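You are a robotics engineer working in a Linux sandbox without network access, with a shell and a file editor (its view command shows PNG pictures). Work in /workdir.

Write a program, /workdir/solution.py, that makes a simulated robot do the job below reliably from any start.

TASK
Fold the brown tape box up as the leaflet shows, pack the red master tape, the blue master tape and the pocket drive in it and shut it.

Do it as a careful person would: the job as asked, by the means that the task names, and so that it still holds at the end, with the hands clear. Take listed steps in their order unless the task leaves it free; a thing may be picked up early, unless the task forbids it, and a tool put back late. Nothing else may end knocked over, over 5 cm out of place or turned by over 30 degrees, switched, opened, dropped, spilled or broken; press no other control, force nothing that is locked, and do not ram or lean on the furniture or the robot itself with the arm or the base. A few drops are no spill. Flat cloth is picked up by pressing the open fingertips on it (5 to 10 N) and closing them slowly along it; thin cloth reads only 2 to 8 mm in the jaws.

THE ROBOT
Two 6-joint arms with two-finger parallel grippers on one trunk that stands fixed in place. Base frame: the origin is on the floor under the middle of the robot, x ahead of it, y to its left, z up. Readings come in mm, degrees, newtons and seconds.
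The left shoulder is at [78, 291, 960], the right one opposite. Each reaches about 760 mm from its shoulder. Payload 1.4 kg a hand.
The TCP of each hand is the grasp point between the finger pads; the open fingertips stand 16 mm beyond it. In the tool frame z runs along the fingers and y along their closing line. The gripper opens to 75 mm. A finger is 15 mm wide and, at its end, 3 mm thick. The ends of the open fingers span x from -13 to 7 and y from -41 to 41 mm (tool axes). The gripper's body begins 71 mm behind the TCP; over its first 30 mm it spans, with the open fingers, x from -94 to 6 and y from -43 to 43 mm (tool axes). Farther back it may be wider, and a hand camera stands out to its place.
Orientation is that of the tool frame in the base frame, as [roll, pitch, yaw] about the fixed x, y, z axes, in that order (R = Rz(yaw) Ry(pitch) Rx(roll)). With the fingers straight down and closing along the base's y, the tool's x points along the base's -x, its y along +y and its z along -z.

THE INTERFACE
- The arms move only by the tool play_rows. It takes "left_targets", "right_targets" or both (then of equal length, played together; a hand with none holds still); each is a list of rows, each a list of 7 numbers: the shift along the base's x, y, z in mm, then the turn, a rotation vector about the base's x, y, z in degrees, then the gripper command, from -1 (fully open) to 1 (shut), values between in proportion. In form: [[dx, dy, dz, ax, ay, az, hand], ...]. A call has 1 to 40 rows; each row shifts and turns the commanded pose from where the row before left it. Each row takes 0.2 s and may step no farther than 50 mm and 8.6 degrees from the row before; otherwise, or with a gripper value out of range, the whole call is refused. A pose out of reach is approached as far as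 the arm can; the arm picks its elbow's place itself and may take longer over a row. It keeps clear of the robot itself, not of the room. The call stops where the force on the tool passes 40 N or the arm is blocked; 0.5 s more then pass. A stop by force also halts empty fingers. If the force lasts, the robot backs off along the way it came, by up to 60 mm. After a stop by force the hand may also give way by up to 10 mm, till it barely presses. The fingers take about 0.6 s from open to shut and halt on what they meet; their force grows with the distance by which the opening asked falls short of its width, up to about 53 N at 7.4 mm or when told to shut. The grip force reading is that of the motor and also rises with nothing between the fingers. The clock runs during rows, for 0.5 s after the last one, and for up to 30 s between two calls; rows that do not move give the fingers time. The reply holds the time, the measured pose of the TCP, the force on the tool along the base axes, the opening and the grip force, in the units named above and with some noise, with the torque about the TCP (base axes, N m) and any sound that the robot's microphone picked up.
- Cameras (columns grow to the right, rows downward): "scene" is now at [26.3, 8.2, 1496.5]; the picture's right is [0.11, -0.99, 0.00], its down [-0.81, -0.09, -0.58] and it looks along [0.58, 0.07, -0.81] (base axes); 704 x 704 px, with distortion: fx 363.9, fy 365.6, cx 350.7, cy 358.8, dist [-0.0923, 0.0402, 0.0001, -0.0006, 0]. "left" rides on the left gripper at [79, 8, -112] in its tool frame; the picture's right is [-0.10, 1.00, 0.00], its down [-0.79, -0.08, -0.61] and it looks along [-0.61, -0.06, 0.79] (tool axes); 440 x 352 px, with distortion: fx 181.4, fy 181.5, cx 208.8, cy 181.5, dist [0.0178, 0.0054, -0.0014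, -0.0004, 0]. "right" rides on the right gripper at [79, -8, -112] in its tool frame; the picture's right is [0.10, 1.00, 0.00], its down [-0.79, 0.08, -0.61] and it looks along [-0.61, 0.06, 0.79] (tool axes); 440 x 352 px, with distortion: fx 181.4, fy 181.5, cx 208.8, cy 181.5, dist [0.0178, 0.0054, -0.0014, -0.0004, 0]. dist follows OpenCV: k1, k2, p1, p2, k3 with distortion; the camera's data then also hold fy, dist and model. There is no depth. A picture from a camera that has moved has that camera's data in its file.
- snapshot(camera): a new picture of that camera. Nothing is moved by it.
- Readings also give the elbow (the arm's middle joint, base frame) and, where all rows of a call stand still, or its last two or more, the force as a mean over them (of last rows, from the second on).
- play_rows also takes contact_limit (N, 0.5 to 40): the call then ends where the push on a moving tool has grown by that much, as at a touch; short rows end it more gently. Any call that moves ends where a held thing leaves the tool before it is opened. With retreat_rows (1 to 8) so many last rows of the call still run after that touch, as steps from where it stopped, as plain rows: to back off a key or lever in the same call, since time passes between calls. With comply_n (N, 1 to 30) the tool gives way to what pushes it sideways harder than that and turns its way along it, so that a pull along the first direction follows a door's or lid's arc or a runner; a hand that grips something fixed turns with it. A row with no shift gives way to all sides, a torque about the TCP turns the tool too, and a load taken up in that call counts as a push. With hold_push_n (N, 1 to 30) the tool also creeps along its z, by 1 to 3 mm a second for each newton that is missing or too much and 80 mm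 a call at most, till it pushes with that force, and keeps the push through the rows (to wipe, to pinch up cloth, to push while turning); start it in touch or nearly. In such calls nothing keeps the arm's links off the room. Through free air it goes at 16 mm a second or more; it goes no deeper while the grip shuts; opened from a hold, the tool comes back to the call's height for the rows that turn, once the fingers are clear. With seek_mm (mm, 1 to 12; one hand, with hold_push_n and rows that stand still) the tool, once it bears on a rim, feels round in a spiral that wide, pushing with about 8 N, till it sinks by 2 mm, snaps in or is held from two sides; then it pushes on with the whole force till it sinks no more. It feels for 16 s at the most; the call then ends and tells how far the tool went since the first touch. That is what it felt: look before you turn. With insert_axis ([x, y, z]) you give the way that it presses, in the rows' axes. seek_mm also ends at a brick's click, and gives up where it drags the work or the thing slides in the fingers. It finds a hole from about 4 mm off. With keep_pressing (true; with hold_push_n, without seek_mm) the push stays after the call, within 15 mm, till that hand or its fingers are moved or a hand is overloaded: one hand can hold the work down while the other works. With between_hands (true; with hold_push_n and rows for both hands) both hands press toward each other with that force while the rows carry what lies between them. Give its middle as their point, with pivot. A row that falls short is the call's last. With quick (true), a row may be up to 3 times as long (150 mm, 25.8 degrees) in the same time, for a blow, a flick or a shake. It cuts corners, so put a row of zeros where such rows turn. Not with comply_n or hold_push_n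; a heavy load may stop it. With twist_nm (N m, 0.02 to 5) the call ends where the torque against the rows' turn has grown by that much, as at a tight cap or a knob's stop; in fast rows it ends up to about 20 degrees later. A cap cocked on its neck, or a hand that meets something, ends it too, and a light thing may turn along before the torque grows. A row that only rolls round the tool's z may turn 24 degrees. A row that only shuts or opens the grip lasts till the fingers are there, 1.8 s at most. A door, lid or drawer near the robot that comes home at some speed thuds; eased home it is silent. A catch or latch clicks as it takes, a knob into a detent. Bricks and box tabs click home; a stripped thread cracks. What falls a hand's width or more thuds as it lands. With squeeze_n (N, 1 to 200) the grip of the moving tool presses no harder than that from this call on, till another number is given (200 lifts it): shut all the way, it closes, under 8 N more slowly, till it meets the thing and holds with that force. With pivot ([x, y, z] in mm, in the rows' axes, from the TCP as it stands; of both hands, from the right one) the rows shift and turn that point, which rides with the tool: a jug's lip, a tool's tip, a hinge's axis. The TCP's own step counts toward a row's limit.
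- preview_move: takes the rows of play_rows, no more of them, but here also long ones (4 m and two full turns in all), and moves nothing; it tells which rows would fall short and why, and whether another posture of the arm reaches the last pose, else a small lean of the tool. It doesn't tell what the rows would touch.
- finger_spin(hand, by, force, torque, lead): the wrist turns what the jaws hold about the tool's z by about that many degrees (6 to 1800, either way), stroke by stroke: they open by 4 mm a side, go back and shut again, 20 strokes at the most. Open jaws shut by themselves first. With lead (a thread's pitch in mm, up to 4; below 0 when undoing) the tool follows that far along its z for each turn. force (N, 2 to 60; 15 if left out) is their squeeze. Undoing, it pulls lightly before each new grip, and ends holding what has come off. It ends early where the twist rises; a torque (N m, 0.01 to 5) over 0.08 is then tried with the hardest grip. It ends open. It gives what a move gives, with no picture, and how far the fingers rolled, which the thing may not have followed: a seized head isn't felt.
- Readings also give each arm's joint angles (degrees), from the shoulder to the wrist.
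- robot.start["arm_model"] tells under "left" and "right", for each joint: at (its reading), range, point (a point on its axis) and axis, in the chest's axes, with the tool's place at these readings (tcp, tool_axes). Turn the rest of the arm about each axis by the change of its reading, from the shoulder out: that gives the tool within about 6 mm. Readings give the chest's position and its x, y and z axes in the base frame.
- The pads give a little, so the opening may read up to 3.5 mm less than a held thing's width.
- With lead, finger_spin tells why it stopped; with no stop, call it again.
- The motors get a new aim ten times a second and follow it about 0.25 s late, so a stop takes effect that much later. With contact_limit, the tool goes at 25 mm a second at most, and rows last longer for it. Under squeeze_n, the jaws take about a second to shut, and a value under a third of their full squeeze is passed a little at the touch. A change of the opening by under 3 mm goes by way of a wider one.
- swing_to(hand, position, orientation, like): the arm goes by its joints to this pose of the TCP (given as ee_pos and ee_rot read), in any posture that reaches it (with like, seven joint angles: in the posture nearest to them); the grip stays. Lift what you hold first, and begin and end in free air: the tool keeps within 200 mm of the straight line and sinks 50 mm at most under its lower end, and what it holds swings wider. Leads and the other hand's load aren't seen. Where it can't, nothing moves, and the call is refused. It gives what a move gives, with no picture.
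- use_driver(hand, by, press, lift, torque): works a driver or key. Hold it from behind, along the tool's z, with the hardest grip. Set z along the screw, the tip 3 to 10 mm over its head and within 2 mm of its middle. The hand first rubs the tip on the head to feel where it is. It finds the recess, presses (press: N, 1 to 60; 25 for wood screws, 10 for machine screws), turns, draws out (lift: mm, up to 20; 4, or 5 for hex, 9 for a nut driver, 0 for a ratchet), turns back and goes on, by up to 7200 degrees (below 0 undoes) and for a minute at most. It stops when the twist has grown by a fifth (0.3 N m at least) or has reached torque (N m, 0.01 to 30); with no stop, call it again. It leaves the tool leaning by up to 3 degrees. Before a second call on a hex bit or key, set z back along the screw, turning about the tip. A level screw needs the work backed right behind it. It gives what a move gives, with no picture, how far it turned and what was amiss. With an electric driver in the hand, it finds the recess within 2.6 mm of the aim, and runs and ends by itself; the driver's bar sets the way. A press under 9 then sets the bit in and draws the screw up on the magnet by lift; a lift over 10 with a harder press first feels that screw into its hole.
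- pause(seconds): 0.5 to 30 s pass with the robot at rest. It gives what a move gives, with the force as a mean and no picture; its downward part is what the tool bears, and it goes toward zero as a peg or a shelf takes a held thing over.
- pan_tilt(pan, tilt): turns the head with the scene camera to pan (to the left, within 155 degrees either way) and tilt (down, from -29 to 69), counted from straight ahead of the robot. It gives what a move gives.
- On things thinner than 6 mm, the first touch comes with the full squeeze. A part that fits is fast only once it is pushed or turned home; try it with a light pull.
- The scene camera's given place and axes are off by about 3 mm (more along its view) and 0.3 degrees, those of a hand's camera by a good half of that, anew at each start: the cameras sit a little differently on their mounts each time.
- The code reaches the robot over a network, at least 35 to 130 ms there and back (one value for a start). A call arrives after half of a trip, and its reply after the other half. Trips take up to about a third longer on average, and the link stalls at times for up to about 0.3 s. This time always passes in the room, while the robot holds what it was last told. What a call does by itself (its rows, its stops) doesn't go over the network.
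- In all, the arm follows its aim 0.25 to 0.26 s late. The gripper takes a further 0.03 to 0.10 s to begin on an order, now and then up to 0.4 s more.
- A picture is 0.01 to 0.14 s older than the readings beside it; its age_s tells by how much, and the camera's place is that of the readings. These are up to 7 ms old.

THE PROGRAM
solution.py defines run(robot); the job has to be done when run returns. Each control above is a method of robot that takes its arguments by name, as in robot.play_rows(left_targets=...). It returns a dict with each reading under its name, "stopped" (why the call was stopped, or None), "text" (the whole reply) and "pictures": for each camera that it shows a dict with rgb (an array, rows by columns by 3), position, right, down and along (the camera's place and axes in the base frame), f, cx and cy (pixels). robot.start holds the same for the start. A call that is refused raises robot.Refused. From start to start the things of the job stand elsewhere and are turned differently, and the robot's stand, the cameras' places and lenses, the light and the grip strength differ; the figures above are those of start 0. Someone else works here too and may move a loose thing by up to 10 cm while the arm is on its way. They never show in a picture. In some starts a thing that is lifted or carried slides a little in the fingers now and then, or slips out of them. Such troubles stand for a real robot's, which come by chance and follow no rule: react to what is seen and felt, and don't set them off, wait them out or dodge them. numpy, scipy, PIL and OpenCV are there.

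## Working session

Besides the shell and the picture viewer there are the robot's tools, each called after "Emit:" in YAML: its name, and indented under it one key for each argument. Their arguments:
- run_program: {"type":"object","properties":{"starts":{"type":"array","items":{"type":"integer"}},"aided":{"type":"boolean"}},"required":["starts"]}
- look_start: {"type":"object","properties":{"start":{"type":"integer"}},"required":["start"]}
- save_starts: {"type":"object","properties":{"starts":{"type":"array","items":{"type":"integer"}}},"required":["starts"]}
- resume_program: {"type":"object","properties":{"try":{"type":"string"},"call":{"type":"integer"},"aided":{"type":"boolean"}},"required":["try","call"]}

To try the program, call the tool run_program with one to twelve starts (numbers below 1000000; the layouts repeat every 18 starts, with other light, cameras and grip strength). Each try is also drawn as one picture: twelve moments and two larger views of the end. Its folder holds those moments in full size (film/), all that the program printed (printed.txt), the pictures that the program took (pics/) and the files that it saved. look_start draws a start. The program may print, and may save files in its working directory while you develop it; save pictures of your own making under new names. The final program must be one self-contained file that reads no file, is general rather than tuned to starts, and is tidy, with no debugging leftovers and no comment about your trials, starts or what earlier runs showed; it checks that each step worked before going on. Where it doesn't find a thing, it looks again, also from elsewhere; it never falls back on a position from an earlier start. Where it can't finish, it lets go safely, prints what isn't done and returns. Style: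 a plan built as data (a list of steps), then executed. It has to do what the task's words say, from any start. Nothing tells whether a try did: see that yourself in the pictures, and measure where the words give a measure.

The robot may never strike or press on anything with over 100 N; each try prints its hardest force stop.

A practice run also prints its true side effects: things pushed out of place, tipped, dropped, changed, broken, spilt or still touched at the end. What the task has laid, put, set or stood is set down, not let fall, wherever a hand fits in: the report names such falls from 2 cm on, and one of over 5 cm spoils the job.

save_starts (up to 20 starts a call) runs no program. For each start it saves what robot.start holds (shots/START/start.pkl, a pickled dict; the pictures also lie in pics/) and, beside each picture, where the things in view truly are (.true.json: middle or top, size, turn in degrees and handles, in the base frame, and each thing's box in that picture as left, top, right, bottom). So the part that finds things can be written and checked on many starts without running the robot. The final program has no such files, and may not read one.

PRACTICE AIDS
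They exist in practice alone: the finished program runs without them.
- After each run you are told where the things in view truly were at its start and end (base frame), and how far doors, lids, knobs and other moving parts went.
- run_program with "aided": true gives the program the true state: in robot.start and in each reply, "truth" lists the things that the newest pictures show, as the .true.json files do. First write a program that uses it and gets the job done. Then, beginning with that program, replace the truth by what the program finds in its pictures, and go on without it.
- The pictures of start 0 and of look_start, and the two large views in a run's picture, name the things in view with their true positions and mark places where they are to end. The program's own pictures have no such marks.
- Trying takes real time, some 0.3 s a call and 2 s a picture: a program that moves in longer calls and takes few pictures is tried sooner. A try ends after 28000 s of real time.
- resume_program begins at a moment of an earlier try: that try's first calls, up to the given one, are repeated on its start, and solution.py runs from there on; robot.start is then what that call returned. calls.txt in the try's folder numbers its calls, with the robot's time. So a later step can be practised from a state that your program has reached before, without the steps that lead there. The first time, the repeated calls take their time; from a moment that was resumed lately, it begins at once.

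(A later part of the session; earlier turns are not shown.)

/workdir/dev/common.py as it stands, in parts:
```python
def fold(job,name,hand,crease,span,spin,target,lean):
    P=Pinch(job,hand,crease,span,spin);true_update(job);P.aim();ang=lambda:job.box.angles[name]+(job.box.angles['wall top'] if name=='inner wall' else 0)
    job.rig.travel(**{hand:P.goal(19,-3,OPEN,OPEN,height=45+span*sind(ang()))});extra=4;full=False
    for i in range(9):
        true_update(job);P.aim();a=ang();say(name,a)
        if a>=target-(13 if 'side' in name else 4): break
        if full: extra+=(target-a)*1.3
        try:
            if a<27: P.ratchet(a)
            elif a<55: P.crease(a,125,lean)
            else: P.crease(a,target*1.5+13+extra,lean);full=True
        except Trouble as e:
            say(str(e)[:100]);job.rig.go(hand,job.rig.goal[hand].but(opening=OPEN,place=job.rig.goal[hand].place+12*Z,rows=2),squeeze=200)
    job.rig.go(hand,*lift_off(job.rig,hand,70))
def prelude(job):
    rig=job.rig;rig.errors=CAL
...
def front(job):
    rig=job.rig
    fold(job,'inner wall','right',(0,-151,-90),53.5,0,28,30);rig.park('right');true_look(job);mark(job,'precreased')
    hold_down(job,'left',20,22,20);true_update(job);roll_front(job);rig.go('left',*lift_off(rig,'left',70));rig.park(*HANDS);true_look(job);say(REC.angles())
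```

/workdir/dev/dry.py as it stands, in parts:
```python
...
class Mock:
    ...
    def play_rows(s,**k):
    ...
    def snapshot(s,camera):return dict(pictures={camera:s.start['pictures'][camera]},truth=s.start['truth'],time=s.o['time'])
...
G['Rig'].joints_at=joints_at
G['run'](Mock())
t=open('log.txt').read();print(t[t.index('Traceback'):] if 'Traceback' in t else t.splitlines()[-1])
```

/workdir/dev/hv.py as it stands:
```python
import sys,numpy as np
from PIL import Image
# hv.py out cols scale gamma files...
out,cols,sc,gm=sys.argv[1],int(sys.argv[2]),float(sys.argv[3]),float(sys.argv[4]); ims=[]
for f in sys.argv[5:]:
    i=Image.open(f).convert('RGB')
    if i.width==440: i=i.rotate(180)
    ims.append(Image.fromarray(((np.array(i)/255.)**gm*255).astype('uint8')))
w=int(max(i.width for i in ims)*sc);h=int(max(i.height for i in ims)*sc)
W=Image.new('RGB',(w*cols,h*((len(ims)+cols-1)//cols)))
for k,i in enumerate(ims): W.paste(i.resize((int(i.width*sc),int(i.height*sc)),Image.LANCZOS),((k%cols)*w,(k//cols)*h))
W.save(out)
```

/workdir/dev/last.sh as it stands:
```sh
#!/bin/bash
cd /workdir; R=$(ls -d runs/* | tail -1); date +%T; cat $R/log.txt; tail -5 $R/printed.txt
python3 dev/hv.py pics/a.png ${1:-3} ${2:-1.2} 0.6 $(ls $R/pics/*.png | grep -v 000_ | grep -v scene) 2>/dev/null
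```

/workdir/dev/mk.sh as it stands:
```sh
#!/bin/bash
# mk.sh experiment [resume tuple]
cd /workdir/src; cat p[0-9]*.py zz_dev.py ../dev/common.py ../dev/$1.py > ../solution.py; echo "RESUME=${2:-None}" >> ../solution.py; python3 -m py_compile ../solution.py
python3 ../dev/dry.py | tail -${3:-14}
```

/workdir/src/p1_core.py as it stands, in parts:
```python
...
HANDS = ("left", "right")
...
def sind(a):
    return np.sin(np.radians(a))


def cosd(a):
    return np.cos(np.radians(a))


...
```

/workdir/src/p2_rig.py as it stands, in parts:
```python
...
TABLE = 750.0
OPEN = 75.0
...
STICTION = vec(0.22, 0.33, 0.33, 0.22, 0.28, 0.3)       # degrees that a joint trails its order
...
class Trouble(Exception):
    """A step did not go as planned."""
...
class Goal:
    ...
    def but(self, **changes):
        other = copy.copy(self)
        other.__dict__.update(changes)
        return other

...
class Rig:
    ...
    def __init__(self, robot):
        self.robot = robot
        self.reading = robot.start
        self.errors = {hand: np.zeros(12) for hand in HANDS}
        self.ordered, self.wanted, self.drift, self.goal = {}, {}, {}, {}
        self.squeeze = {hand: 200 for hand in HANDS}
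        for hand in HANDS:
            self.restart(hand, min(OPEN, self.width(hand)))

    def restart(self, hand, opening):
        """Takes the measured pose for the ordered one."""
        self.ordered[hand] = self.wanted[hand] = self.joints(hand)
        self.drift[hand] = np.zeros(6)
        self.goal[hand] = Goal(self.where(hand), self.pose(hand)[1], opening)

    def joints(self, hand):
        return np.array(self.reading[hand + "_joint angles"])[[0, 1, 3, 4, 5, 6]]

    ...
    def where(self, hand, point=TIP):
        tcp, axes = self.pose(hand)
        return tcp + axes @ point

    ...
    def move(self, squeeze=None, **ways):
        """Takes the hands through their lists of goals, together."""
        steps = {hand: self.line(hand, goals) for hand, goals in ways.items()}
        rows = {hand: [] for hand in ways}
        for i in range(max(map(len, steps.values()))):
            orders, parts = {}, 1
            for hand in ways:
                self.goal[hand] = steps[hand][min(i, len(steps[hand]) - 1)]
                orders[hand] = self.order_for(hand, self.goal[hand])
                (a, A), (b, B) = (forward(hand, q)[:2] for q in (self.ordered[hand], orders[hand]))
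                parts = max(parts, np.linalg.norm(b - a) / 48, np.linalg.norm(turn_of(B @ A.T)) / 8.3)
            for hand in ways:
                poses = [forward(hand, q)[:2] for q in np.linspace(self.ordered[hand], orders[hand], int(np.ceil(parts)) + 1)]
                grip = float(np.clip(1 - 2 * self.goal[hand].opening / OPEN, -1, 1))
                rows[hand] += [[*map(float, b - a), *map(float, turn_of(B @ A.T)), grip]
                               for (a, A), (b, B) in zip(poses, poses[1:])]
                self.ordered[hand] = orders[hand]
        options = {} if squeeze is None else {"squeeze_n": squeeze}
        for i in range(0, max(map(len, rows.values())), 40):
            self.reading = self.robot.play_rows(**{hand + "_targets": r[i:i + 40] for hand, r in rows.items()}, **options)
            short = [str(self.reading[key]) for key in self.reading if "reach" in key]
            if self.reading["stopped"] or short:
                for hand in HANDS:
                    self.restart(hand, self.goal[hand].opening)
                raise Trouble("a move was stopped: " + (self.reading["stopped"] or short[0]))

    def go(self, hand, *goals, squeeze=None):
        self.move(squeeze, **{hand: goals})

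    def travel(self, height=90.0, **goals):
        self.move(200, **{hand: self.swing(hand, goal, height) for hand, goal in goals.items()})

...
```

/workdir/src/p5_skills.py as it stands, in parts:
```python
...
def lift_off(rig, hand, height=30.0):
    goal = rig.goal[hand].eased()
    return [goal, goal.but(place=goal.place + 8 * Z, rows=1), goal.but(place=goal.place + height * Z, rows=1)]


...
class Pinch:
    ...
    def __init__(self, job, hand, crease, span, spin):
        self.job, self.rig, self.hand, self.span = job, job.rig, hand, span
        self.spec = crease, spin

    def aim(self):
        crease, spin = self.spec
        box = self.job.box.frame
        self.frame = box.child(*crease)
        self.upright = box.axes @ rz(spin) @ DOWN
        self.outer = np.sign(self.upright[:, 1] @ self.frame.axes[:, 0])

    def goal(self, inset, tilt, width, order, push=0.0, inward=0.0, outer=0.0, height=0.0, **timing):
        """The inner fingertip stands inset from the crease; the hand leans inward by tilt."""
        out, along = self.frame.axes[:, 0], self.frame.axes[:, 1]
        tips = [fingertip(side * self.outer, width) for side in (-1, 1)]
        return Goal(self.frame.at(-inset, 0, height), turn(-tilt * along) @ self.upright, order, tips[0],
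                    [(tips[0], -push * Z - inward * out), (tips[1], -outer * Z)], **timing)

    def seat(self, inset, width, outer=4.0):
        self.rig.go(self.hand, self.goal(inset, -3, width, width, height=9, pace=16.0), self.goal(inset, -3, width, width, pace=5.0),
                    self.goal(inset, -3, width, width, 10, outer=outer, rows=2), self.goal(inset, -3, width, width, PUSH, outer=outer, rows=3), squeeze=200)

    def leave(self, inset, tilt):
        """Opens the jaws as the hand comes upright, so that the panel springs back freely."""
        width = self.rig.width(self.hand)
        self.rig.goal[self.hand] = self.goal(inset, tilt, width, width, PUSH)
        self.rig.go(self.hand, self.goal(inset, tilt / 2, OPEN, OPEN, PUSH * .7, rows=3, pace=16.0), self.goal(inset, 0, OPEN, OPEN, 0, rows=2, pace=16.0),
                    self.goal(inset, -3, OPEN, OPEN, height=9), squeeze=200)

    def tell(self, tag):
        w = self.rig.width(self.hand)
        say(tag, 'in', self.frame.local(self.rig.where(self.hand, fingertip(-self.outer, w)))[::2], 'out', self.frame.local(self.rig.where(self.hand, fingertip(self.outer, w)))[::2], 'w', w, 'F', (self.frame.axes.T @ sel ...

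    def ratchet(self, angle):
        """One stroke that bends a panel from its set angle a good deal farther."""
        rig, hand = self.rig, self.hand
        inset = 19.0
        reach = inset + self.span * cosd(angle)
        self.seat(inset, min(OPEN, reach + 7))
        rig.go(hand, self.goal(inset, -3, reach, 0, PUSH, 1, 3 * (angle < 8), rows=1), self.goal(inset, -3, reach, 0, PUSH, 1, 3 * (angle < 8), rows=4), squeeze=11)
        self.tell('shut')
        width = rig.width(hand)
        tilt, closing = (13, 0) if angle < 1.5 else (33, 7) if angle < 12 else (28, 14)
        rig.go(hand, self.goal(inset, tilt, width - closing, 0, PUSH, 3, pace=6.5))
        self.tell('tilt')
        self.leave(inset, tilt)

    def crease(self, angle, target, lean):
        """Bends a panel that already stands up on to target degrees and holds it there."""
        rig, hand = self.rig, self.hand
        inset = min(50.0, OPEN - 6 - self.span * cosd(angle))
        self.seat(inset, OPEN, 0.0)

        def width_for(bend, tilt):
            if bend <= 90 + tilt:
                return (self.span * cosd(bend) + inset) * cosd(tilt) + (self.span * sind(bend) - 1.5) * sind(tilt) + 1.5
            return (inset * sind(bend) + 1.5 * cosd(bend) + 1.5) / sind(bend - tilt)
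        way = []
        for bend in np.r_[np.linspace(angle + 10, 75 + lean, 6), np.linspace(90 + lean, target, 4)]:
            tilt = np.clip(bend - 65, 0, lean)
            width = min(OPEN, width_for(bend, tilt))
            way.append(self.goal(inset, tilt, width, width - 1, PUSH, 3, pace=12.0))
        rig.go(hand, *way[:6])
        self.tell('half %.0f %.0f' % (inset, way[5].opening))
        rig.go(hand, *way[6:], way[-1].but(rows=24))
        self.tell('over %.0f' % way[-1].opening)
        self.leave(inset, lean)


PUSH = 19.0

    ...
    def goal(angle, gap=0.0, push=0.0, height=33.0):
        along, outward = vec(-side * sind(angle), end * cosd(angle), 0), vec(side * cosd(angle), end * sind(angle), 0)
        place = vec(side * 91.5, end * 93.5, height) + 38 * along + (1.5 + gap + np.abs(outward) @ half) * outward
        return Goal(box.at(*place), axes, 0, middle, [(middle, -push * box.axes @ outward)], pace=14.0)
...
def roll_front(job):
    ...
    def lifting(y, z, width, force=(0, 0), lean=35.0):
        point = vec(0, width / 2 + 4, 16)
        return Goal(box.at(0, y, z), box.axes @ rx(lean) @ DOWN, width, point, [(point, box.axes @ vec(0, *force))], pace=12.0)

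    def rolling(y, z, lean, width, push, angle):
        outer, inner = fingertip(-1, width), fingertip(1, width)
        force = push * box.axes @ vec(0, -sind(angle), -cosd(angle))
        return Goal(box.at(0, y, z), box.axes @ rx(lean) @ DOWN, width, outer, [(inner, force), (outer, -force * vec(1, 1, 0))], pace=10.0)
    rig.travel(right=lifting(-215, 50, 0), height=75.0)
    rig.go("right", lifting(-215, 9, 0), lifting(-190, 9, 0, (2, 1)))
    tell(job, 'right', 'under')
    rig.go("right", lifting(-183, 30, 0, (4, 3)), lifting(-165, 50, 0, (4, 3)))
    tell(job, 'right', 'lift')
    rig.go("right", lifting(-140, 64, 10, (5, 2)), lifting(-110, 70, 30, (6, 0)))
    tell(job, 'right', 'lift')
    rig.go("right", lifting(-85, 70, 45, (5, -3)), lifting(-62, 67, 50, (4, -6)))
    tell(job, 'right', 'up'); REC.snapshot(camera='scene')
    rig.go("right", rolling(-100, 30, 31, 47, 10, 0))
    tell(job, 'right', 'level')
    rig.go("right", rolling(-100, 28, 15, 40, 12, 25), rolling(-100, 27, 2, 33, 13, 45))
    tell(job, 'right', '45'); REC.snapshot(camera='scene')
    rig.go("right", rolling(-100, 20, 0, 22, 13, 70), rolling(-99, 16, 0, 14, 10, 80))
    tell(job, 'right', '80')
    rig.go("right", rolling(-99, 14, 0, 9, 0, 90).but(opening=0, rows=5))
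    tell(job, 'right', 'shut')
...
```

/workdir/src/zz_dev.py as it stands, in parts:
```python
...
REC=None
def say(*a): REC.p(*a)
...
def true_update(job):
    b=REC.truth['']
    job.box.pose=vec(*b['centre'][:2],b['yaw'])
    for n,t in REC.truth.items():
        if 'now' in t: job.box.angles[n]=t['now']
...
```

```bash
/workdir/dev/last.sh | grep -v shut\ in | cut -c1-220
```

```text
05:00:37
#4 slide r want [  28 -332   17] is [  27 -333   17] F [0 1 5] w 29.9 box(331,69,1)7/0  
#8 far side 0.0
#11 tilt in [-23.4  -1.6] out [30.4  8.7] w 54.8 F [ 4 18] box(333,69,0)7/0 fS=1
#12 far side 1.1
#15 tilt in [-19.6  -1.8] out [33.9  9.3] w 54.6 F [ 4 17] box(332,69,0)7/0 fS=5
#16 far side 4.8
#19 a move was stopped: stopped in row 14 (left hand): the force on the tool passed its limit at 40 N (t
#20 far side 19.6
#23 tilt in [-9.4 -2.9] out [-9.4 -2.9] w 0.0 F [ 4 18] box(318,68,0)6/0 fS=10 fW=1
#24 far side 10.4
#27 tilt in [-17.5  -1.3] out [27.4 27.1] w 53.2 F [ 6 22] box(309,69,0)5/0 fS=52 fW=1
#28 a move was stopped: stopped in row 1 (left hand): the force on the tool passed its limit at 40 N (th
#29 far side 23.7
#32 tilt in [-17.4  -1.8] out [24.4 19.6] w 47.0 F [ 1 30] box(297,68,0)4/0 fS=62 fW=1
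#33 far side 28.3
#35 half 24 32 in [-17.4  -1.2] out [ 8.7 16.9] w 31.8 F [ 6 20] box(284,69,0)3/0 fS=86 fW=1
#36 over 19 in [-18.6  -1.4] out [-3.7  8.8] w 18.1 F [ 5 23] box(283,69,0)3/0 fS=105 fW=1
#37 far side 60.0
#39 half 43 48 in [-39.6   0.1] out [-1.4 26.2] w 46.3 F [ 4 22] box(279,70,0)3/0 fS=101 fW=1
#40 a move was stopped: stopped in row 2 (left hand): the force on the tool passed its limit at 40 N (th
#41 far side 61.0
#43 a move was stopped: stopped in row 11 (left hand): the force on the tool passed its limit at 40 N (t
#48 shift l want [248 116  30] is [235 116  22] F [-1  0  0] w 0.0 box(358,93,0)-2/0 fS=46 fW=1 
#51 ===== shifted t=124
#52 near side 0.0
#53 a move was stopped: stopped in row 5 (left hand): the force on the tool passed its limit at 40 N (th
#54 near side 0.1
#55 a move was stopped: row 8 (row 8: the arm would meet the robot's body; short by 3.0 mm and 1.0 degre
#56 near side 0.1
#57 a move was stopped: row 6 (row 6: the arm would meet the robot's body; short by 17.0 mm and 3.0 degr
#58 near side 0.1
#59 a move was stopped: row 4 (row 4: the arm would meet the robot's body; short by 6.0 mm and 0.0 degre
#60 near side 0.1
#61 a move was stopped: row 6 (row 6: the arm would meet the robot's body; short by 16.0 mm and 3.0 degr
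#62 near side 0.1
#63 a move was stopped: row 6 (row 6: the arm would meet the robot's body; short by 14.0 mm and 3.0 degr
#64 near side 0.1
#65 a move was stopped: stopped in row 8 (left hand): the force on the tool passed its limit at 45 N (th
#66 near side 0.1
#67 a move was stopped: row 6 (row 6: the arm would meet the robot's body; short by 3.0 mm and 1.0 degre
#68 near side 0.1
#69 a move was stopped: row 6 (row 6: the arm would meet the robot's body; short by 3.0 mm and 1.0 degre
#73 ===== near t=162
#77 ear l want [54 73 33] is [58 75  4] F [0 0 0] w 0.0 box(374,96,0)-3/0 fS=48 fBE=-1 
#78 box(373,96,0)-3/0 fS=48 fBE=-1 fW=1
#80 ear l want [-54  73  33] is [-78  83   4] F [1 1 2] w 0.0 box(375,96,0)-4/0 fS=48 
#81 box(375,96,1)-4/0 fS=48
#84 box(375,96,1)-4/0 fBE=-1
#88 ear r want [ 54 -73  33] is [ 71 -62  38] F [ 0 -2  0] w 0.1 box(375,96,0)-4/0 fS=48 fBE=-1 
#89 box(375,96,0)-4/0 fS=48 fBE=-1
#91 ear r want [-54 -73  33] is [-65 -67  35] F [-1 -2  0] w 0.1 box(375,96,0)-4/0 fBE=-1 
#92 box(375,96,0)-4/0 fBE=-1
#95 box(375,96,1)-4/0 fBE=-1
#95 ===== ears t=226
#96 inner wall 0.5
#99 tilt in [-14.2   2.1] out [24.7 10.1] w 39.7 F [ 0 18] box(375,94,0)-4/0 fS=48 fBE=-1
#100 inner wall 0.30000000000000004
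#103 tilt in [-15.6   1.8] out [48.5 16.8] w 65.8 F [ 3 19] box(375,92,1)-4/0 WT=11 fS=48 IW=10 fBE=-1
#104 inner wall 0.29999999999999993
#107 tilt in [-14.8   2.5] out [48.1 17.9] w 64.8 F [ 4 19] box(375,89,1)-4/0 WT=11 fS=48 IW=11 fBE=-1
#108 inner wall 0.20000000000000007
#111 tilt in [-13.9   2.3] out [32.4 12.5] w 47.4 F [ 3 18] box(375,86,1)-4/0 WT=1 fS=48 fBE=-1
#112 inner wall 1.1
#115 tilt in [-14.2   2. ] out [47.6 17.1] w 63.6 F [ 4 20] box(375,84,1)-4/0 WT=11 fS=48 IW=10 fBE=-1
#116 inner wall 0.30000000000000004
#119 tilt in [-14.   2.] out [30.  11.4] w 45.0 F [ 1 18] box(375,81,1)-4/0 WT=1 fS=48 fBE=-1
#120 inner wall 1.6
#123 tilt in [-15.7   1.3] out [32.1 32.6] w 57.1 F [ 3 17] box(375,83,1)-4/0 WT=30 fS=48 IW=13 fBE=-1
#124 inner wall 9.9
#127 tilt in [-9.6  1.4] out [32.4 30. ] w 50.7 F [ 7 17] box(375,88,1)-4/0 WT=30 fS=48 IW=20 fBE=-1
#128 inner wall 11.6
#131 tilt in [-9.2  1.5] out [32.  29.6] w 49.9 F [ 6 17] box(375,92,1)-4/0 WT=30 fS=48 IW=21 fBE=-1
#135 ===== precreased t=314
#139 under r want [   0 -190    9] is [   0 -196   11] F [-1 -6  2] w 0.0 box(375,94,0)-4/0 WT=8 fS=48 IW=4 fBE=-1 
#140 lift r want [   0 -165   50] is [   0 -159   56] F [ 1 -3 -2] w 0.0 box(375,94,0)-4/0 FW=2 WT=54 fS=48 IW=20 fBE=-1 
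#141 lift r want [   0 -110   70] is [  2 -90  86] F [-1 -1  0] w 29.7 box(375,94,0)-4/0 WT=31 fS=48 IW=5 fBE=-1 
#142 up r want [  0 -62  67] is [ -6 -64  51] F [0 0 0] w 49.6 box(375,94,0)-4/0 WT=31 fS=48 IW=5 fBE=-1 
#144 level r want [   0 -100   30] is [ -14 -126    6] F [0 0 3] w 47.3 box(375,94,0)-4/0 WT=31 fS=48 IW=5 fBE=-1 
#145 45 r want [   0 -100   27] is [ -10 -121    7] F [-1 -1  2] w 32.9 box(375,94,0)-4/0 WT=31 fS=48 IW=5 fBE=-1 
#147 80 r want [  0 -99  16] is [  -4 -105    7] F [1 1 0] w 14.6 box(375,94,0)-4/0 WT=31 fS=48 IW=5 fBE=-1 
#148 shut r want [  0 -99  14] is [  -3 -102    8] F [0 0 0] w 0.0 box(375,93,0)-4/0 WT=31 fS=48 IW=5 fBE=-1 
#149 off r want [   0 -105   80] is [  -1 -108   80] F [-2 -2  0] w 20.7 box(375,93,0)-4/0 WT=31 fS=48 IW=5 fBE=-1 
#152 box(375,92,0)-4/0 fBE=-1
#152 ===== front t=346
#152 wall 403 sim None
```

```bash
cd /workdir/src && python3 - <<'E'
s=open('p2_rig.py').read()
s=s.replace('''                for hand in HANDS:
                    self.restart(hand, self.goal[hand].opening)
                raise''','''                self.back_off()
                raise''')
s=s.replace('''    def go(self, hand''','''    def back_off(self):
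        """After a stop the ordered poses are unknown: lets go, lifts the hands clear and measures where they hang."""
        for hand in HANDS:
            low = self.where(hand)[2] < TABLE + 120
            opening = min(OPEN, self.width(hand) + 14) if low else self.goal[hand].opening
            grip = float(1 - 2 * opening / OPEN)
            away = 5.0 if self.where(hand)[0] < 300 else 0.0
            rows = [[0, 0, 0, 0, 0, 0, grip]] * 2 + [[away, 0, 13, 0, 0, 0, grip]] * (5 if low else 1) + [[0, 0, 0, 0, 0, 0, grip]] * 2
            before = self.joints(hand)
            self.reading = self.robot.play_rows(**{hand + "_targets": rows})
            self.restart(hand, opening)
            self.drift[hand] = np.clip((self.joints(hand) - before) / 0.6, -1, 1)
            self.ordered[hand] = self.ordered[hand] + STICTION * self.drift[hand]

    def go(self, hand''')
s=s.replace("        self.squeeze = {hand: 200 for hand in HANDS}\n","")
open('p2_rig.py','w').write(s)
s=open('p5_skills.py').read()
s=s.replace("PUSH = 19.0","PUSH = 24.0")
a=s.index("    def leave");b=s.index("    def tell")
s=s[:a]+'''    def leave(self, inset, tilt):
        """Opens the jaws as the hand comes upright, so that the panel springs back freely."""
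        width = self.rig.width(self.hand)
        self.rig.goal[self.hand] = self.goal(inset, tilt, width, width, PUSH * .8)
        self.rig.go(self.hand, self.goal(inset, tilt / 2, OPEN, OPEN, PUSH * .5, rows=4, pace=16.0), self.goal(inset, 0, OPEN, OPEN, 0, rows=2, pace=16.0),
                    self.goal(inset, -3, OPEN, OPEN, height=9))

'''+s[b:]
a=s.index("    def ratchet");b=s.index("    def crease")
s=s[:a]+'''    def ratchet(self, angle):
        """One stroke that bends a panel from its set angle a good deal farther."""
        rig, hand = self.rig, self.hand
        inset = 19.0
        reach = inset + self.span * cosd(angle)
        tilt, closing = (self.first, 0) if angle < 1.5 else (33, 7) if angle < 12 else (28, 14)
        order = reach - closing - 12
        self.seat(inset, min(OPEN, reach + 7))
        shut = self.goal(inset, -3, reach, order, PUSH, 1, 3 * (angle < 8))
        rig.go(hand, shut, shut.but(rows=3), squeeze=11)
        self.tell('shut')
        rig.go(hand, self.goal(inset, tilt, rig.width(hand) - closing, order, PUSH, 3, pace=6.5))
        self.tell('tilt')
        self.leave(inset, tilt)

'''+s[b:]
s=s.replace("        self.spec = crease, spin\n","        self.spec = crease, spin\n        self.first = 25 if span > 53 else 13\n")
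a=s.index("    rig.travel(right=lifting(-215");b=s.index("    tell(job, 'right', 'up')")
s=s[:a]+'''    rig.travel(right=lifting(-218, 50, 0), height=75.0)
    rig.go("right", lifting(-218, 9, 0), lifting(-200, 9, 0, (1, 0)))
    tell(job, 'right', 'under')
    for y, z, force in ((-185, 13, (3, 2)), (-170, 19, (4, 2)), (-155, 24, (5, 3)), (-140, 30, (5, 4)), (-125, 36, (6, 4)), (-110, 40, (7, 2)), (-99, 42, (8, 0))):
        rig.go("right", lifting(y, z, 0, force).but(rows=2))
        tell(job, 'right', 'lift')
    rig.go("right", lifting(-99, 42, 0, (8, 0)).but(rows=10)); REC.snapshot(camera='scene')
    rig.go("right", lifting(-125, 45, 0, (3, 0)), lifting(-135, 66, 0, (0, 0)))
    tell(job, 'right', 'back')
    rig.go("right", lifting(-110, 70, 30, (4, 0)))
    tell(job, 'right', 'lift')
    rig.go("right", lifting(-85, 70, 45, (4, -2)))
    tell(job, 'right', 'lift')
    rig.go("right", lifting(-62, 67, 50, (4, -4)))
'''+s[b:]
open('p5_skills.py','w').write(s)
s=open('../dev/common.py').read()
s=s.replace("say(str(e)[:100]);job.rig.go(hand,job.rig.goal[hand].but(opening=OPEN,place=job.rig.goal[hand].place+12*Z,rows=2),squeeze=200)","say(str(e)[:100]);true_update(job);P.aim();job.rig.travel(**{hand:P.goal(19,-3,OPEN,OPEN,height=45+span*sind(ang()))})")
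s=s.replace("53.5,0,28,30)","53.5,0,15,30)")
s=s.replace("    job.rig.go(hand,*lift_off(job.rig,hand,70))\ndef prelude","    else: raise Trouble(name)\n    job.rig.go(hand,*lift_off(job.rig,hand,70))\ndef prelude")
open('../dev/common.py','w').write(s)
s=open('../dev/dry.py').read()
s=s.replace("G['run'](Mock())","G['DRY']=True\nG['run'](Mock())")
open('../dev/dry.py','w').write(s)
s=open('../dev/common.py').read()
s=s.replace("else: raise Trouble(name)","else: assert DRY,name")
open('../dev/common.py','w').write("DRY=False\n"+s)
E
../dev/mk.sh f3
```

```text
#180 wall 0 sim 372.79999999999995
```

Emit:
run_program:
  starts: [14]
  aided: true

```text
start 14: the program ran to its end; ended at 59 s after 24 calls; force stops 1, the hardest at 40 N; side effects: none; picture: runs/034_start14/film.png
truly, at the start (base frame, mm): brown tape box middle [331.0, 69.0, 751.0], turned 7.0 degrees; master tape middle [359.0, -167.0, 760.0], turned -66.0 degrees; brown tape box inside top [331.0, 70.0, 753.0], turned 7.0 degrees; master tape middle [283.0, -289.0, 758.0], turned 136.0 degrees; pocket drive middle [508.0, -250.0, 760.0], turned 91.0 degrees; brown tape box left side middle [215.0, 54.0, 751.0], turned to -0.0 degrees (shut 90.0, open 0.0); brown tape box front wall middle [347.0, -53.0, 751.0], turned to -0.0 degrees (shut 90.0, open 0.0); brown tape box left front ear middle [231.0, -68.0, 751.0], turned to -0.0 degrees (shut 90.0, open 0.0); brown tape box back wall middle [316.0, 190.0, 751.0], turned to 0.0 degrees (shut 90.0, open 0.0); brown tape box left back ear middle [200.0, 175.0, 751.0], turned to 0.0 degrees (shut 90.0, open 0.0); brown tape box wall top middle [350.0, -81.0, 751.0], turned to -0.0 degrees (shut 90.0, open 0.0); brown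 tape box right side middle [448.0, 83.0, 751.0], turned to -0.0 degrees (shut 90.0, open 0.0); brown tape box inner wall middle [354.0, -110.0, 751.0], turned to 0.0 degrees (shut 90.0, open 0.0); brown tape box right front ear middle [463.0, -38.0, 751.0], turned to -0.0 degrees (shut 90.0, open 0.0); brown tape box right back ear middle [432.0, 204.0, 751.0], turned to 0.0 degrees (shut 90.0, open 0.0); brown tape box lid middle [302.0, 306.0, 751.0], turned to 0.0 degrees (shut 90.0, open 0.0)
truly, at the end (base frame, mm): brown tape box middle [301.0, 68.0, 751.0], turned 5.0 degrees; master tape middle [398.0, -253.0, 758.0], turned -66.0 degrees; brown tape box inside top [300.0, 70.0, 753.0], turned 5.0 degrees; master tape middle [283.0, -289.0, 758.0], turned 136.0 degrees; pocket drive middle [508.0, -250.0, 760.0], turned 91.0 degrees; brown tape box right side middle [411.0, 78.0, 769.0], turned to 41.7 degrees (shut 90.0, open 0.0); brown tape box right back ear middle [400.0, 199.0, 768.0], turned to 0.1 degrees (shut 90.0, open 0.0); brown tape box right front ear middle [421.0, -44.0, 768.0], turned to -0.1 degrees (shut 90.0, open 0.0); brown tape box back wall middle [290.0, 190.0, 751.0], turned to -0.0 degrees (shut 90.0, open 0.0); brown tape box front wall middle [311.0, -53.0, 752.0], turned to 0.3 degrees (shut 90.0, open 0.0); brown tape box wall top middle [314.0, -82.0, 752.0], turned to -0.1 degrees (shut 90.0, open 0.0); brown tape box left side middle [184.0, 58.0, 752.0], turned to 0.0 degrees (shut 90.0, open 0.0); brown tape box inner wall middle [316.0, -110.0, 752.0], turned to -0.1 degrees (shut 90.0, open 0.0); brown tape box right lid wing middle [386.0, 320.0, 752.0], turned to 0.1 degrees (shut 90.0, open 0.0); brown tape box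 left back ear middle [173.0, 179.0, 752.0], turned to 0.1 degrees (shut 90.0, open 0.0); brown tape box lid middle [280.0, 307.0, 751.0], turned to 0.0 degrees (shut 90.0, open 0.0)
truly, parts that move: brown tape box left side turns from 90 (shut) to 0 (open) degrees: -0 at the start, -0 to -0 on the way, 0 at the end; brown tape box front wall turns from 90 (shut) to 0 (open) degrees: -0 at the start, -0 to 0.4 on the way, 0.3 at the end; brown tape box left front ear turns from 90 (shut) to 0 (open) degrees: -0 at the start, -0 to -0 on the way, 0 at the end; brown tape box back wall turns from 90 (shut) to 0 (open) degrees: 0 at the start, 0 to 0.4 on the way, -0 at the end; brown tape box left back ear turns from 90 (shut) to 0 (open) degrees: 0 at the start, 0 to 0.1 on the way, 0.1 at the end; brown tape box wall top turns from 90 (shut) to 0 (open) degrees: -0 at the start, -0.1 to -0 on the way, -0.1 at the end; brown tape box right side turns from 90 (shut) to 0 (open) degrees: -0 at the start, -0 to 77.6 on the way, 41.7 at the end; brown tape box inner wall turns from 90 (shut) to 0 (open) degrees: 0 at the start, -0.1 to 0 on the way, -0.1 at the end
```

```bash
/workdir/dev/last.sh | grep -v 'shut in\| half ' | cut -c1-220
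```

```text
05:04:12
#4 slide r want [  28 -332   17] is [  27 -333   17] F [0 1 5] w 29.9 box(331,69,1)7/0  
#8 far side 0.0
#11 tilt in [-24.9  -4. ] out [32.6  7. ] w 58.6 F [ 2 22] box(331,68,0)7/0 fS=4
#12 far side 3.8
#15 tilt in [-23.5  -3.4] out [25.6 26.4] w 57.4 F [ 6 21] box(328,69,0)7/0 fS=46
#16 far side 20.7
#19 tilt in [-24.9  -2.9] out [25.  22.4] w 56.0 F [ 5 23] box(328,69,0)7/0 fS=66
#20 far side 29.6
#24 Traceback (most recent call last):
  File "solution.py", line 646, in run
    try: main(job)
         ~~~~^^^^^
  File "solution.py", line 683, in main
    fold(job,'far side','left',(91.5,10,0),51.5,-90,90,35);true_update(job)
    ~~~~^^^^^^^^^^^^^^^^^^^^^^^^^^^^^^^^^^^^^^^^^^^^^^^^^^
  File "solution.py", line 659, in fold
    elif a<55: P.crease(a,125,lean)
               ~~~~~~~~^^^^^^^^^^^^
  File "solution.py", line 517, in crease
    rig.go(hand, *way[:6])
    ~~~~~~^^^^^^^^^^^^^^^^
  File "solution.py", line 344, in go
    self.move(squeeze, **{hand: goals})
    ~~~~~~~~~^^^^^^^^^^^^^^^^^^^^^^^^^^
  File "solution.py", line 327, in move
    raise Trouble("a move was stopped: " + (self.reading["stopped"] or short[0]))
                                                                       ~~~~~^^^
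IndexError: list index out of range

#24 wall 68 sim 59.2
```

```bash
cd /workdir/src && python3 - <<'E'
s=open('p2_rig.py').read()
s=s.replace('''            short = [str(self.reading[key]) for key in self.reading if "reach" in key]
            if self.reading["stopped"] or short:
                self.back_off()
                raise Trouble("a move was stopped: " + (self.reading["stopped"] or short[0]))''','''            reasons = [str(why) for key, why in self.reading.items() if why and (key == "stopped" or "reach" in key)]
            if reasons:
                self.back_off()
                raise Trouble("a move was stopped: " + reasons[0])''')
open('p2_rig.py','w').write(s)
s=open('p5_skills.py').read()
a=s.index("    def ratchet");b=s.index("PUSH = 24")
s=s[:a]+'''    def width_for(self, inset, bend, tilt):
        """The opening at which the outer finger holds the panel at an angle, by its edge or, farther on, by its face."""
        if bend <= 90 + tilt:
            return self.span * cosd(bend - tilt) + inset * cosd(tilt) + 1.5 * sind(bend - 2 * tilt)
        return (inset * sind(bend) + 1.5 * cosd(bend) + 1.5) / sind(bend - tilt)

    def close_to(self, inset, bends, lean):
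        for bend in bends:
            tilt = np.clip(bend - 65, 0, lean)
            width = min(OPEN, self.width_for(inset, bend, tilt))
            yield self.goal(inset, tilt, width, width - 1, PUSH, 3, pace=12.0)

    def stroke(self, angle, target, lean):
        """Bends a panel on from its set angle, to target degrees if it stands steep enough for that."""
        rig, hand = self.rig, self.hand
        edge = self.span * cosd(angle)
        inset = min(50.0, OPEN - 5 - edge)
        self.seat(inset, OPEN, 4.0 * (angle < 8))
        if angle < 55:
            tilt = self.first if angle < 1.5 else lean
            bend = tilt + np.degrees(np.arcsin(min(1.0, sind(angle) + inset / self.span * sind(tilt))))
            width = self.width_for(inset, bend, tilt)
            shut = self.goal(inset, -3, inset + edge, width - 9, PUSH, 1, 3 * (angle < 8))
            rig.go(hand, shut, shut.but(rows=3), squeeze=11)
            self.tell('shut')
            tilted = self.goal(inset, tilt, width, width - 9, PUSH, 3, pace=6.5)
            rig.go(hand, tilted, tilted.but(rows=1 if angle < 12 or angle > 30 else 10))
            self.tell('tilt %.0f %.0f' % (bend, width))
            bends = np.linspace(bend + 8, 125, 3) if bend - tilt > 58 and bend < 115 else []
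        else:
            tilt, bends = lean, np.r_[np.linspace(angle + 10, 75 + lean, 5), np.linspace(90 + lean, target, 4)]
        way = list(self.close_to(inset, bends, lean))
        if way:
            rig.goal[hand] = rig.goal[hand].but(opening=rig.width(hand) - 1)
            rig.go(hand, *way, way[-1].but(rows=8 if angle < 55 else 24), squeeze=200 if angle >= 55 else 25)
            self.tell('over %.0f' % way[-1].opening)
        self.leave(inset, tilt)


'''+s[b:]
open('p5_skills.py','w').write(s)
s=open('../dev/common.py').read()
s=s.replace("""            if a<27: P.ratchet(a)
            elif a<55: P.crease(a,125,lean)
            else: P.crease(a,target*1.5+13+extra,lean);full=True
""","""            P.stroke(a,target*1.5+13+extra,lean);full=a>=55
""")
open('../dev/common.py','w').write(s)
E
../dev/mk.sh f3
```

```text
#180 wall 0 sim 378.1999999999998
```

Emit:
run_program:
  starts: [14]
  aided: true

```text
start 14: the program ran to its end; ended at 184 s after 77 calls; force stops 6, the hardest at 40 N; side effects: none; picture: runs/035_start14/film.png
truly, at the start (base frame, mm): brown tape box middle [331.0, 69.0, 751.0], turned 7.0 degrees; master tape middle [359.0, -167.0, 760.0], turned -66.0 degrees; brown tape box inside top [331.0, 70.0, 753.0], turned 7.0 degrees; master tape middle [283.0, -289.0, 758.0], turned 136.0 degrees; pocket drive middle [508.0, -250.0, 760.0], turned 91.0 degrees; brown tape box left side middle [215.0, 54.0, 751.0], turned to -0.0 degrees (shut 90.0, open 0.0); brown tape box front wall middle [347.0, -53.0, 751.0], turned to -0.0 degrees (shut 90.0, open 0.0); brown tape box left front ear middle [231.0, -68.0, 751.0], turned to -0.0 degrees (shut 90.0, open 0.0); brown tape box back wall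 middle [316.0, 190.0, 751.0], turned to 0.0 degrees (shut 90.0, open 0.0); brown tape box left back ear middle [200.0, 175.0, 751.0], turned to 0.0 degrees (shut 90.0, open 0.0); brown tape box wall top middle [350.0, -81.0, 751.0], turned to -0.0 degrees (shut 90.0, open 0.0); brown tape box right side middle [448.0, 83.0, 751.0], turned to -0.0 degrees (shut 90.0, open 0.0); brown tape box inner wall middle [354.0, -110.0, 751.0], turned to 0.0 degrees (shut 90.0, open 0.0); brown tape box right front ear middle [463.0, -38.0, 751.0], turned to -0.0 degrees (shut 90.0, open 0.0); brown tape box right back ear middle [432.0, 204.0, 751.0], turned to 0.0 degrees (shut 90.0, open 0.0); brown tape box lid middle [302.0, 306.0, 751.0], turned to 0.0 degrees (shut 90.0, open 0.0)
truly, at the end (base frame, mm): brown tape box middle [395.0, 128.0, 751.0], turned 13.0 degrees; master tape middle [399.0, -256.0, 758.0], turned -66.0 degrees; brown tape box inside top [395.0, 130.0, 753.0], turned 13.0 degrees; master tape middle [283.0, -289.0, 758.0], turned 136.0 degrees; pocket drive middle [508.0, -250.0, 760.0], turned 91.0 degrees; brown tape box left side middle [285.0, 102.0, 766.0], turned to 34.6 degrees (shut 90.0, open 0.0); brown tape box left front ear middle [314.0, -17.0, 766.0], turned to 0.2 degrees (shut 90.0, open 0.0); brown tape box left back ear middle [257.0, 220.0, 766.0], turned to 0.4 degrees (shut 90.0, open 0.0); brown tape box front wall middle [423.0, 9.0, 752.0], turned to 0.1 degrees (shut 90.0, open 0.0); brown tape box back wall middle [367.0, 247.0, 752.0], turned to 0.0 degrees (shut 90.0, open 0.0); brown tape box wall top middle [430.0, -19.0, 752.0], turned to -0.1 degrees (shut 90.0, open 0.0); brown tape box right side middle [488.0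, 150.0, 777.0], turned to 80.6 degrees (shut 90.0, open 0.0); brown tape box inner wall middle [437.0, -47.0, 752.0], turned to -0.0 degrees (shut 90.0, open 0.0); brown tape box right front ear middle [516.0, 31.0, 777.0], turned to 0.5 degrees (shut 90.0, open 0.0); brown tape box right back ear middle [459.0, 268.0, 777.0], turned to 0.6 degrees (shut 90.0, open 0.0); brown tape box left lid wing middle [234.0, 339.0, 752.0], turned to 0.2 degrees (shut 90.0, open 0.0)
truly, parts that move: brown tape box left side turns from 90 (shut) to 0 (open) degrees: -0 at the start, -0 to 68.3 on the way, 34.6 at the end; brown tape box front wall turns from 90 (shut) to 0 (open) degrees: -0 at the start, -0 to 0.4 on the way, 0.1 at the end; brown tape box left front ear turns from 90 (shut) to 0 (open) degrees: -0 at the start, -0 to 0.2 on the way, 0.2 at the end; brown tape box back wall turns from 90 (shut) to 0 (open) degrees: 0 at the start, -0.1 to 0.2 on the way, 0 at the end; brown tape box left back ear turns from 90 (shut) to 0 (open) degrees: 0 at the start, 0 to 0.4 on the way, 0.4 at the end; brown tape box wall top turns from 90 (shut) to 0 (open) degrees: -0 at the start, -0.1 to -0 on the way, -0.1 at the end; brown tape box right side turns from 90 (shut) to 0 (open) degrees: -0 at the start, -0 to 140 on the way, 80.6 at the end; brown tape box inner wall turns from 90 (shut) to 0 (open) degrees: 0 at the start, 0 to 0 on the way, -0 at the end
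```

```bash
/workdir/dev/last.sh | grep -v 'shut in\| half ' | cut -c1-220
```

```text
05:08:51
#4 slide r want [  28 -332   17] is [  26 -333   16] F [0 1 6] w 29.9 box(331,69,1)7/0  
#8 far side 0.0
#11 tilt 18 69 in [-26.6  -3.4] out [35.4  8.5] w 63.1 F [ 5 22] box(332,69,0)7/0 fS=3
#12 far side 3.0
#15 tilt 50 64 in [-24.4  -2.7] out [26.2 30.5] w 60.5 F [ 5 22] box(334,69,0)7/0 fS=54
#16 far side 23.7
#19 tilt 76 58 in [-25.   -2.9] out [16.2 23.9] w 49.2 F [ 5 21] box(335,69,0)7/0 fS=80
#20 far side 41.6
#23 tilt 125 27 in [-35.3  -1.7] out [-19.5   8.8] w 19.0 F [ 4 21] box(337,69,0)7/0 fS=137 fFE=-4 fBE=-4
#24 far side 69.3
#26 over 26 in [-54.9  -2.4] out [-33.4  12.1] w 26.0 F [ 4 25] box(331,70,0)6/0 fS=140 fFE=-11 fBE=-11
#27 far side 81.3
#31 shift l want [164  92  30] is [164  94  30] F [-1  0  0] w 2.0 box(399,129,2)12/1 fS=89 
#34 ===== shifted t=92
#35 near side 0.1
#38 tilt 18 69 in [-14.7  -0.2] out [47.4 14.6] w 63.9 F [ 2 24] box(396,129,0)12/0 nS=2 fS=81
#39 near side 2.3
#43 a move was stopped: stopped in row 4 (left hand): the force on the tool passed its limit at 40 N (th
#44 near side 2.4
#48 a move was stopped: stopped in row 2 (left hand): the force on the tool passed its limit at 40 N (th
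#49 near side 2.5
#53 a move was stopped: stopped in row 3 (left hand): the force on the tool passed its limit at 40 N (th
#54 near side 2.5
#57 tilt 49 65 in [-13.3  -1.9] out [33.4 30.6] w 56.9 F [ 2 22] box(393,129,0)12/0 nS=48 fS=81
#58 near side 19.5
#61 tilt 70 60 in [-13.3  -1.7] out [28.4 27.8] w 51.1 F [ 4 21] box(390,128,0)12/0 nS=68 fS=81
#62 near side 34.8
#66 a move was stopped: stopped in row 4 (left hand): the force on the tool passed its limit at 40 N (th
#67 near side 34.7
#71 a move was stopped: stopped in row 3 (left hand): the force on the tool passed its limit at 40 N (th
#72 near side 34.6
#76 a move was stopped: stopped in row 2 (left hand): the force on the tool passed its limit at 40 N (th
#77 Traceback (most recent call last):
  File "solution.py", line 648, in run
    try: main(job)
         ~~~~^^^^^
  File "solution.py", line 685, in main
    fold(job,'near side','left',(-91.5,-10,180),51.5,-90,90,35);rig.park('left');true_look(job);mark(job,'near')
    ~~~~^^^^^^^^^^^^^^^^^^^^^^^^^^^^^^^^^^^^^^^^^^^^^^^^^^^^^^^
  File "solution.py", line 663, in fold
    else: assert DRY,name
                 ^^^
AssertionError: near side

#77 wall 192 sim 183.6
```

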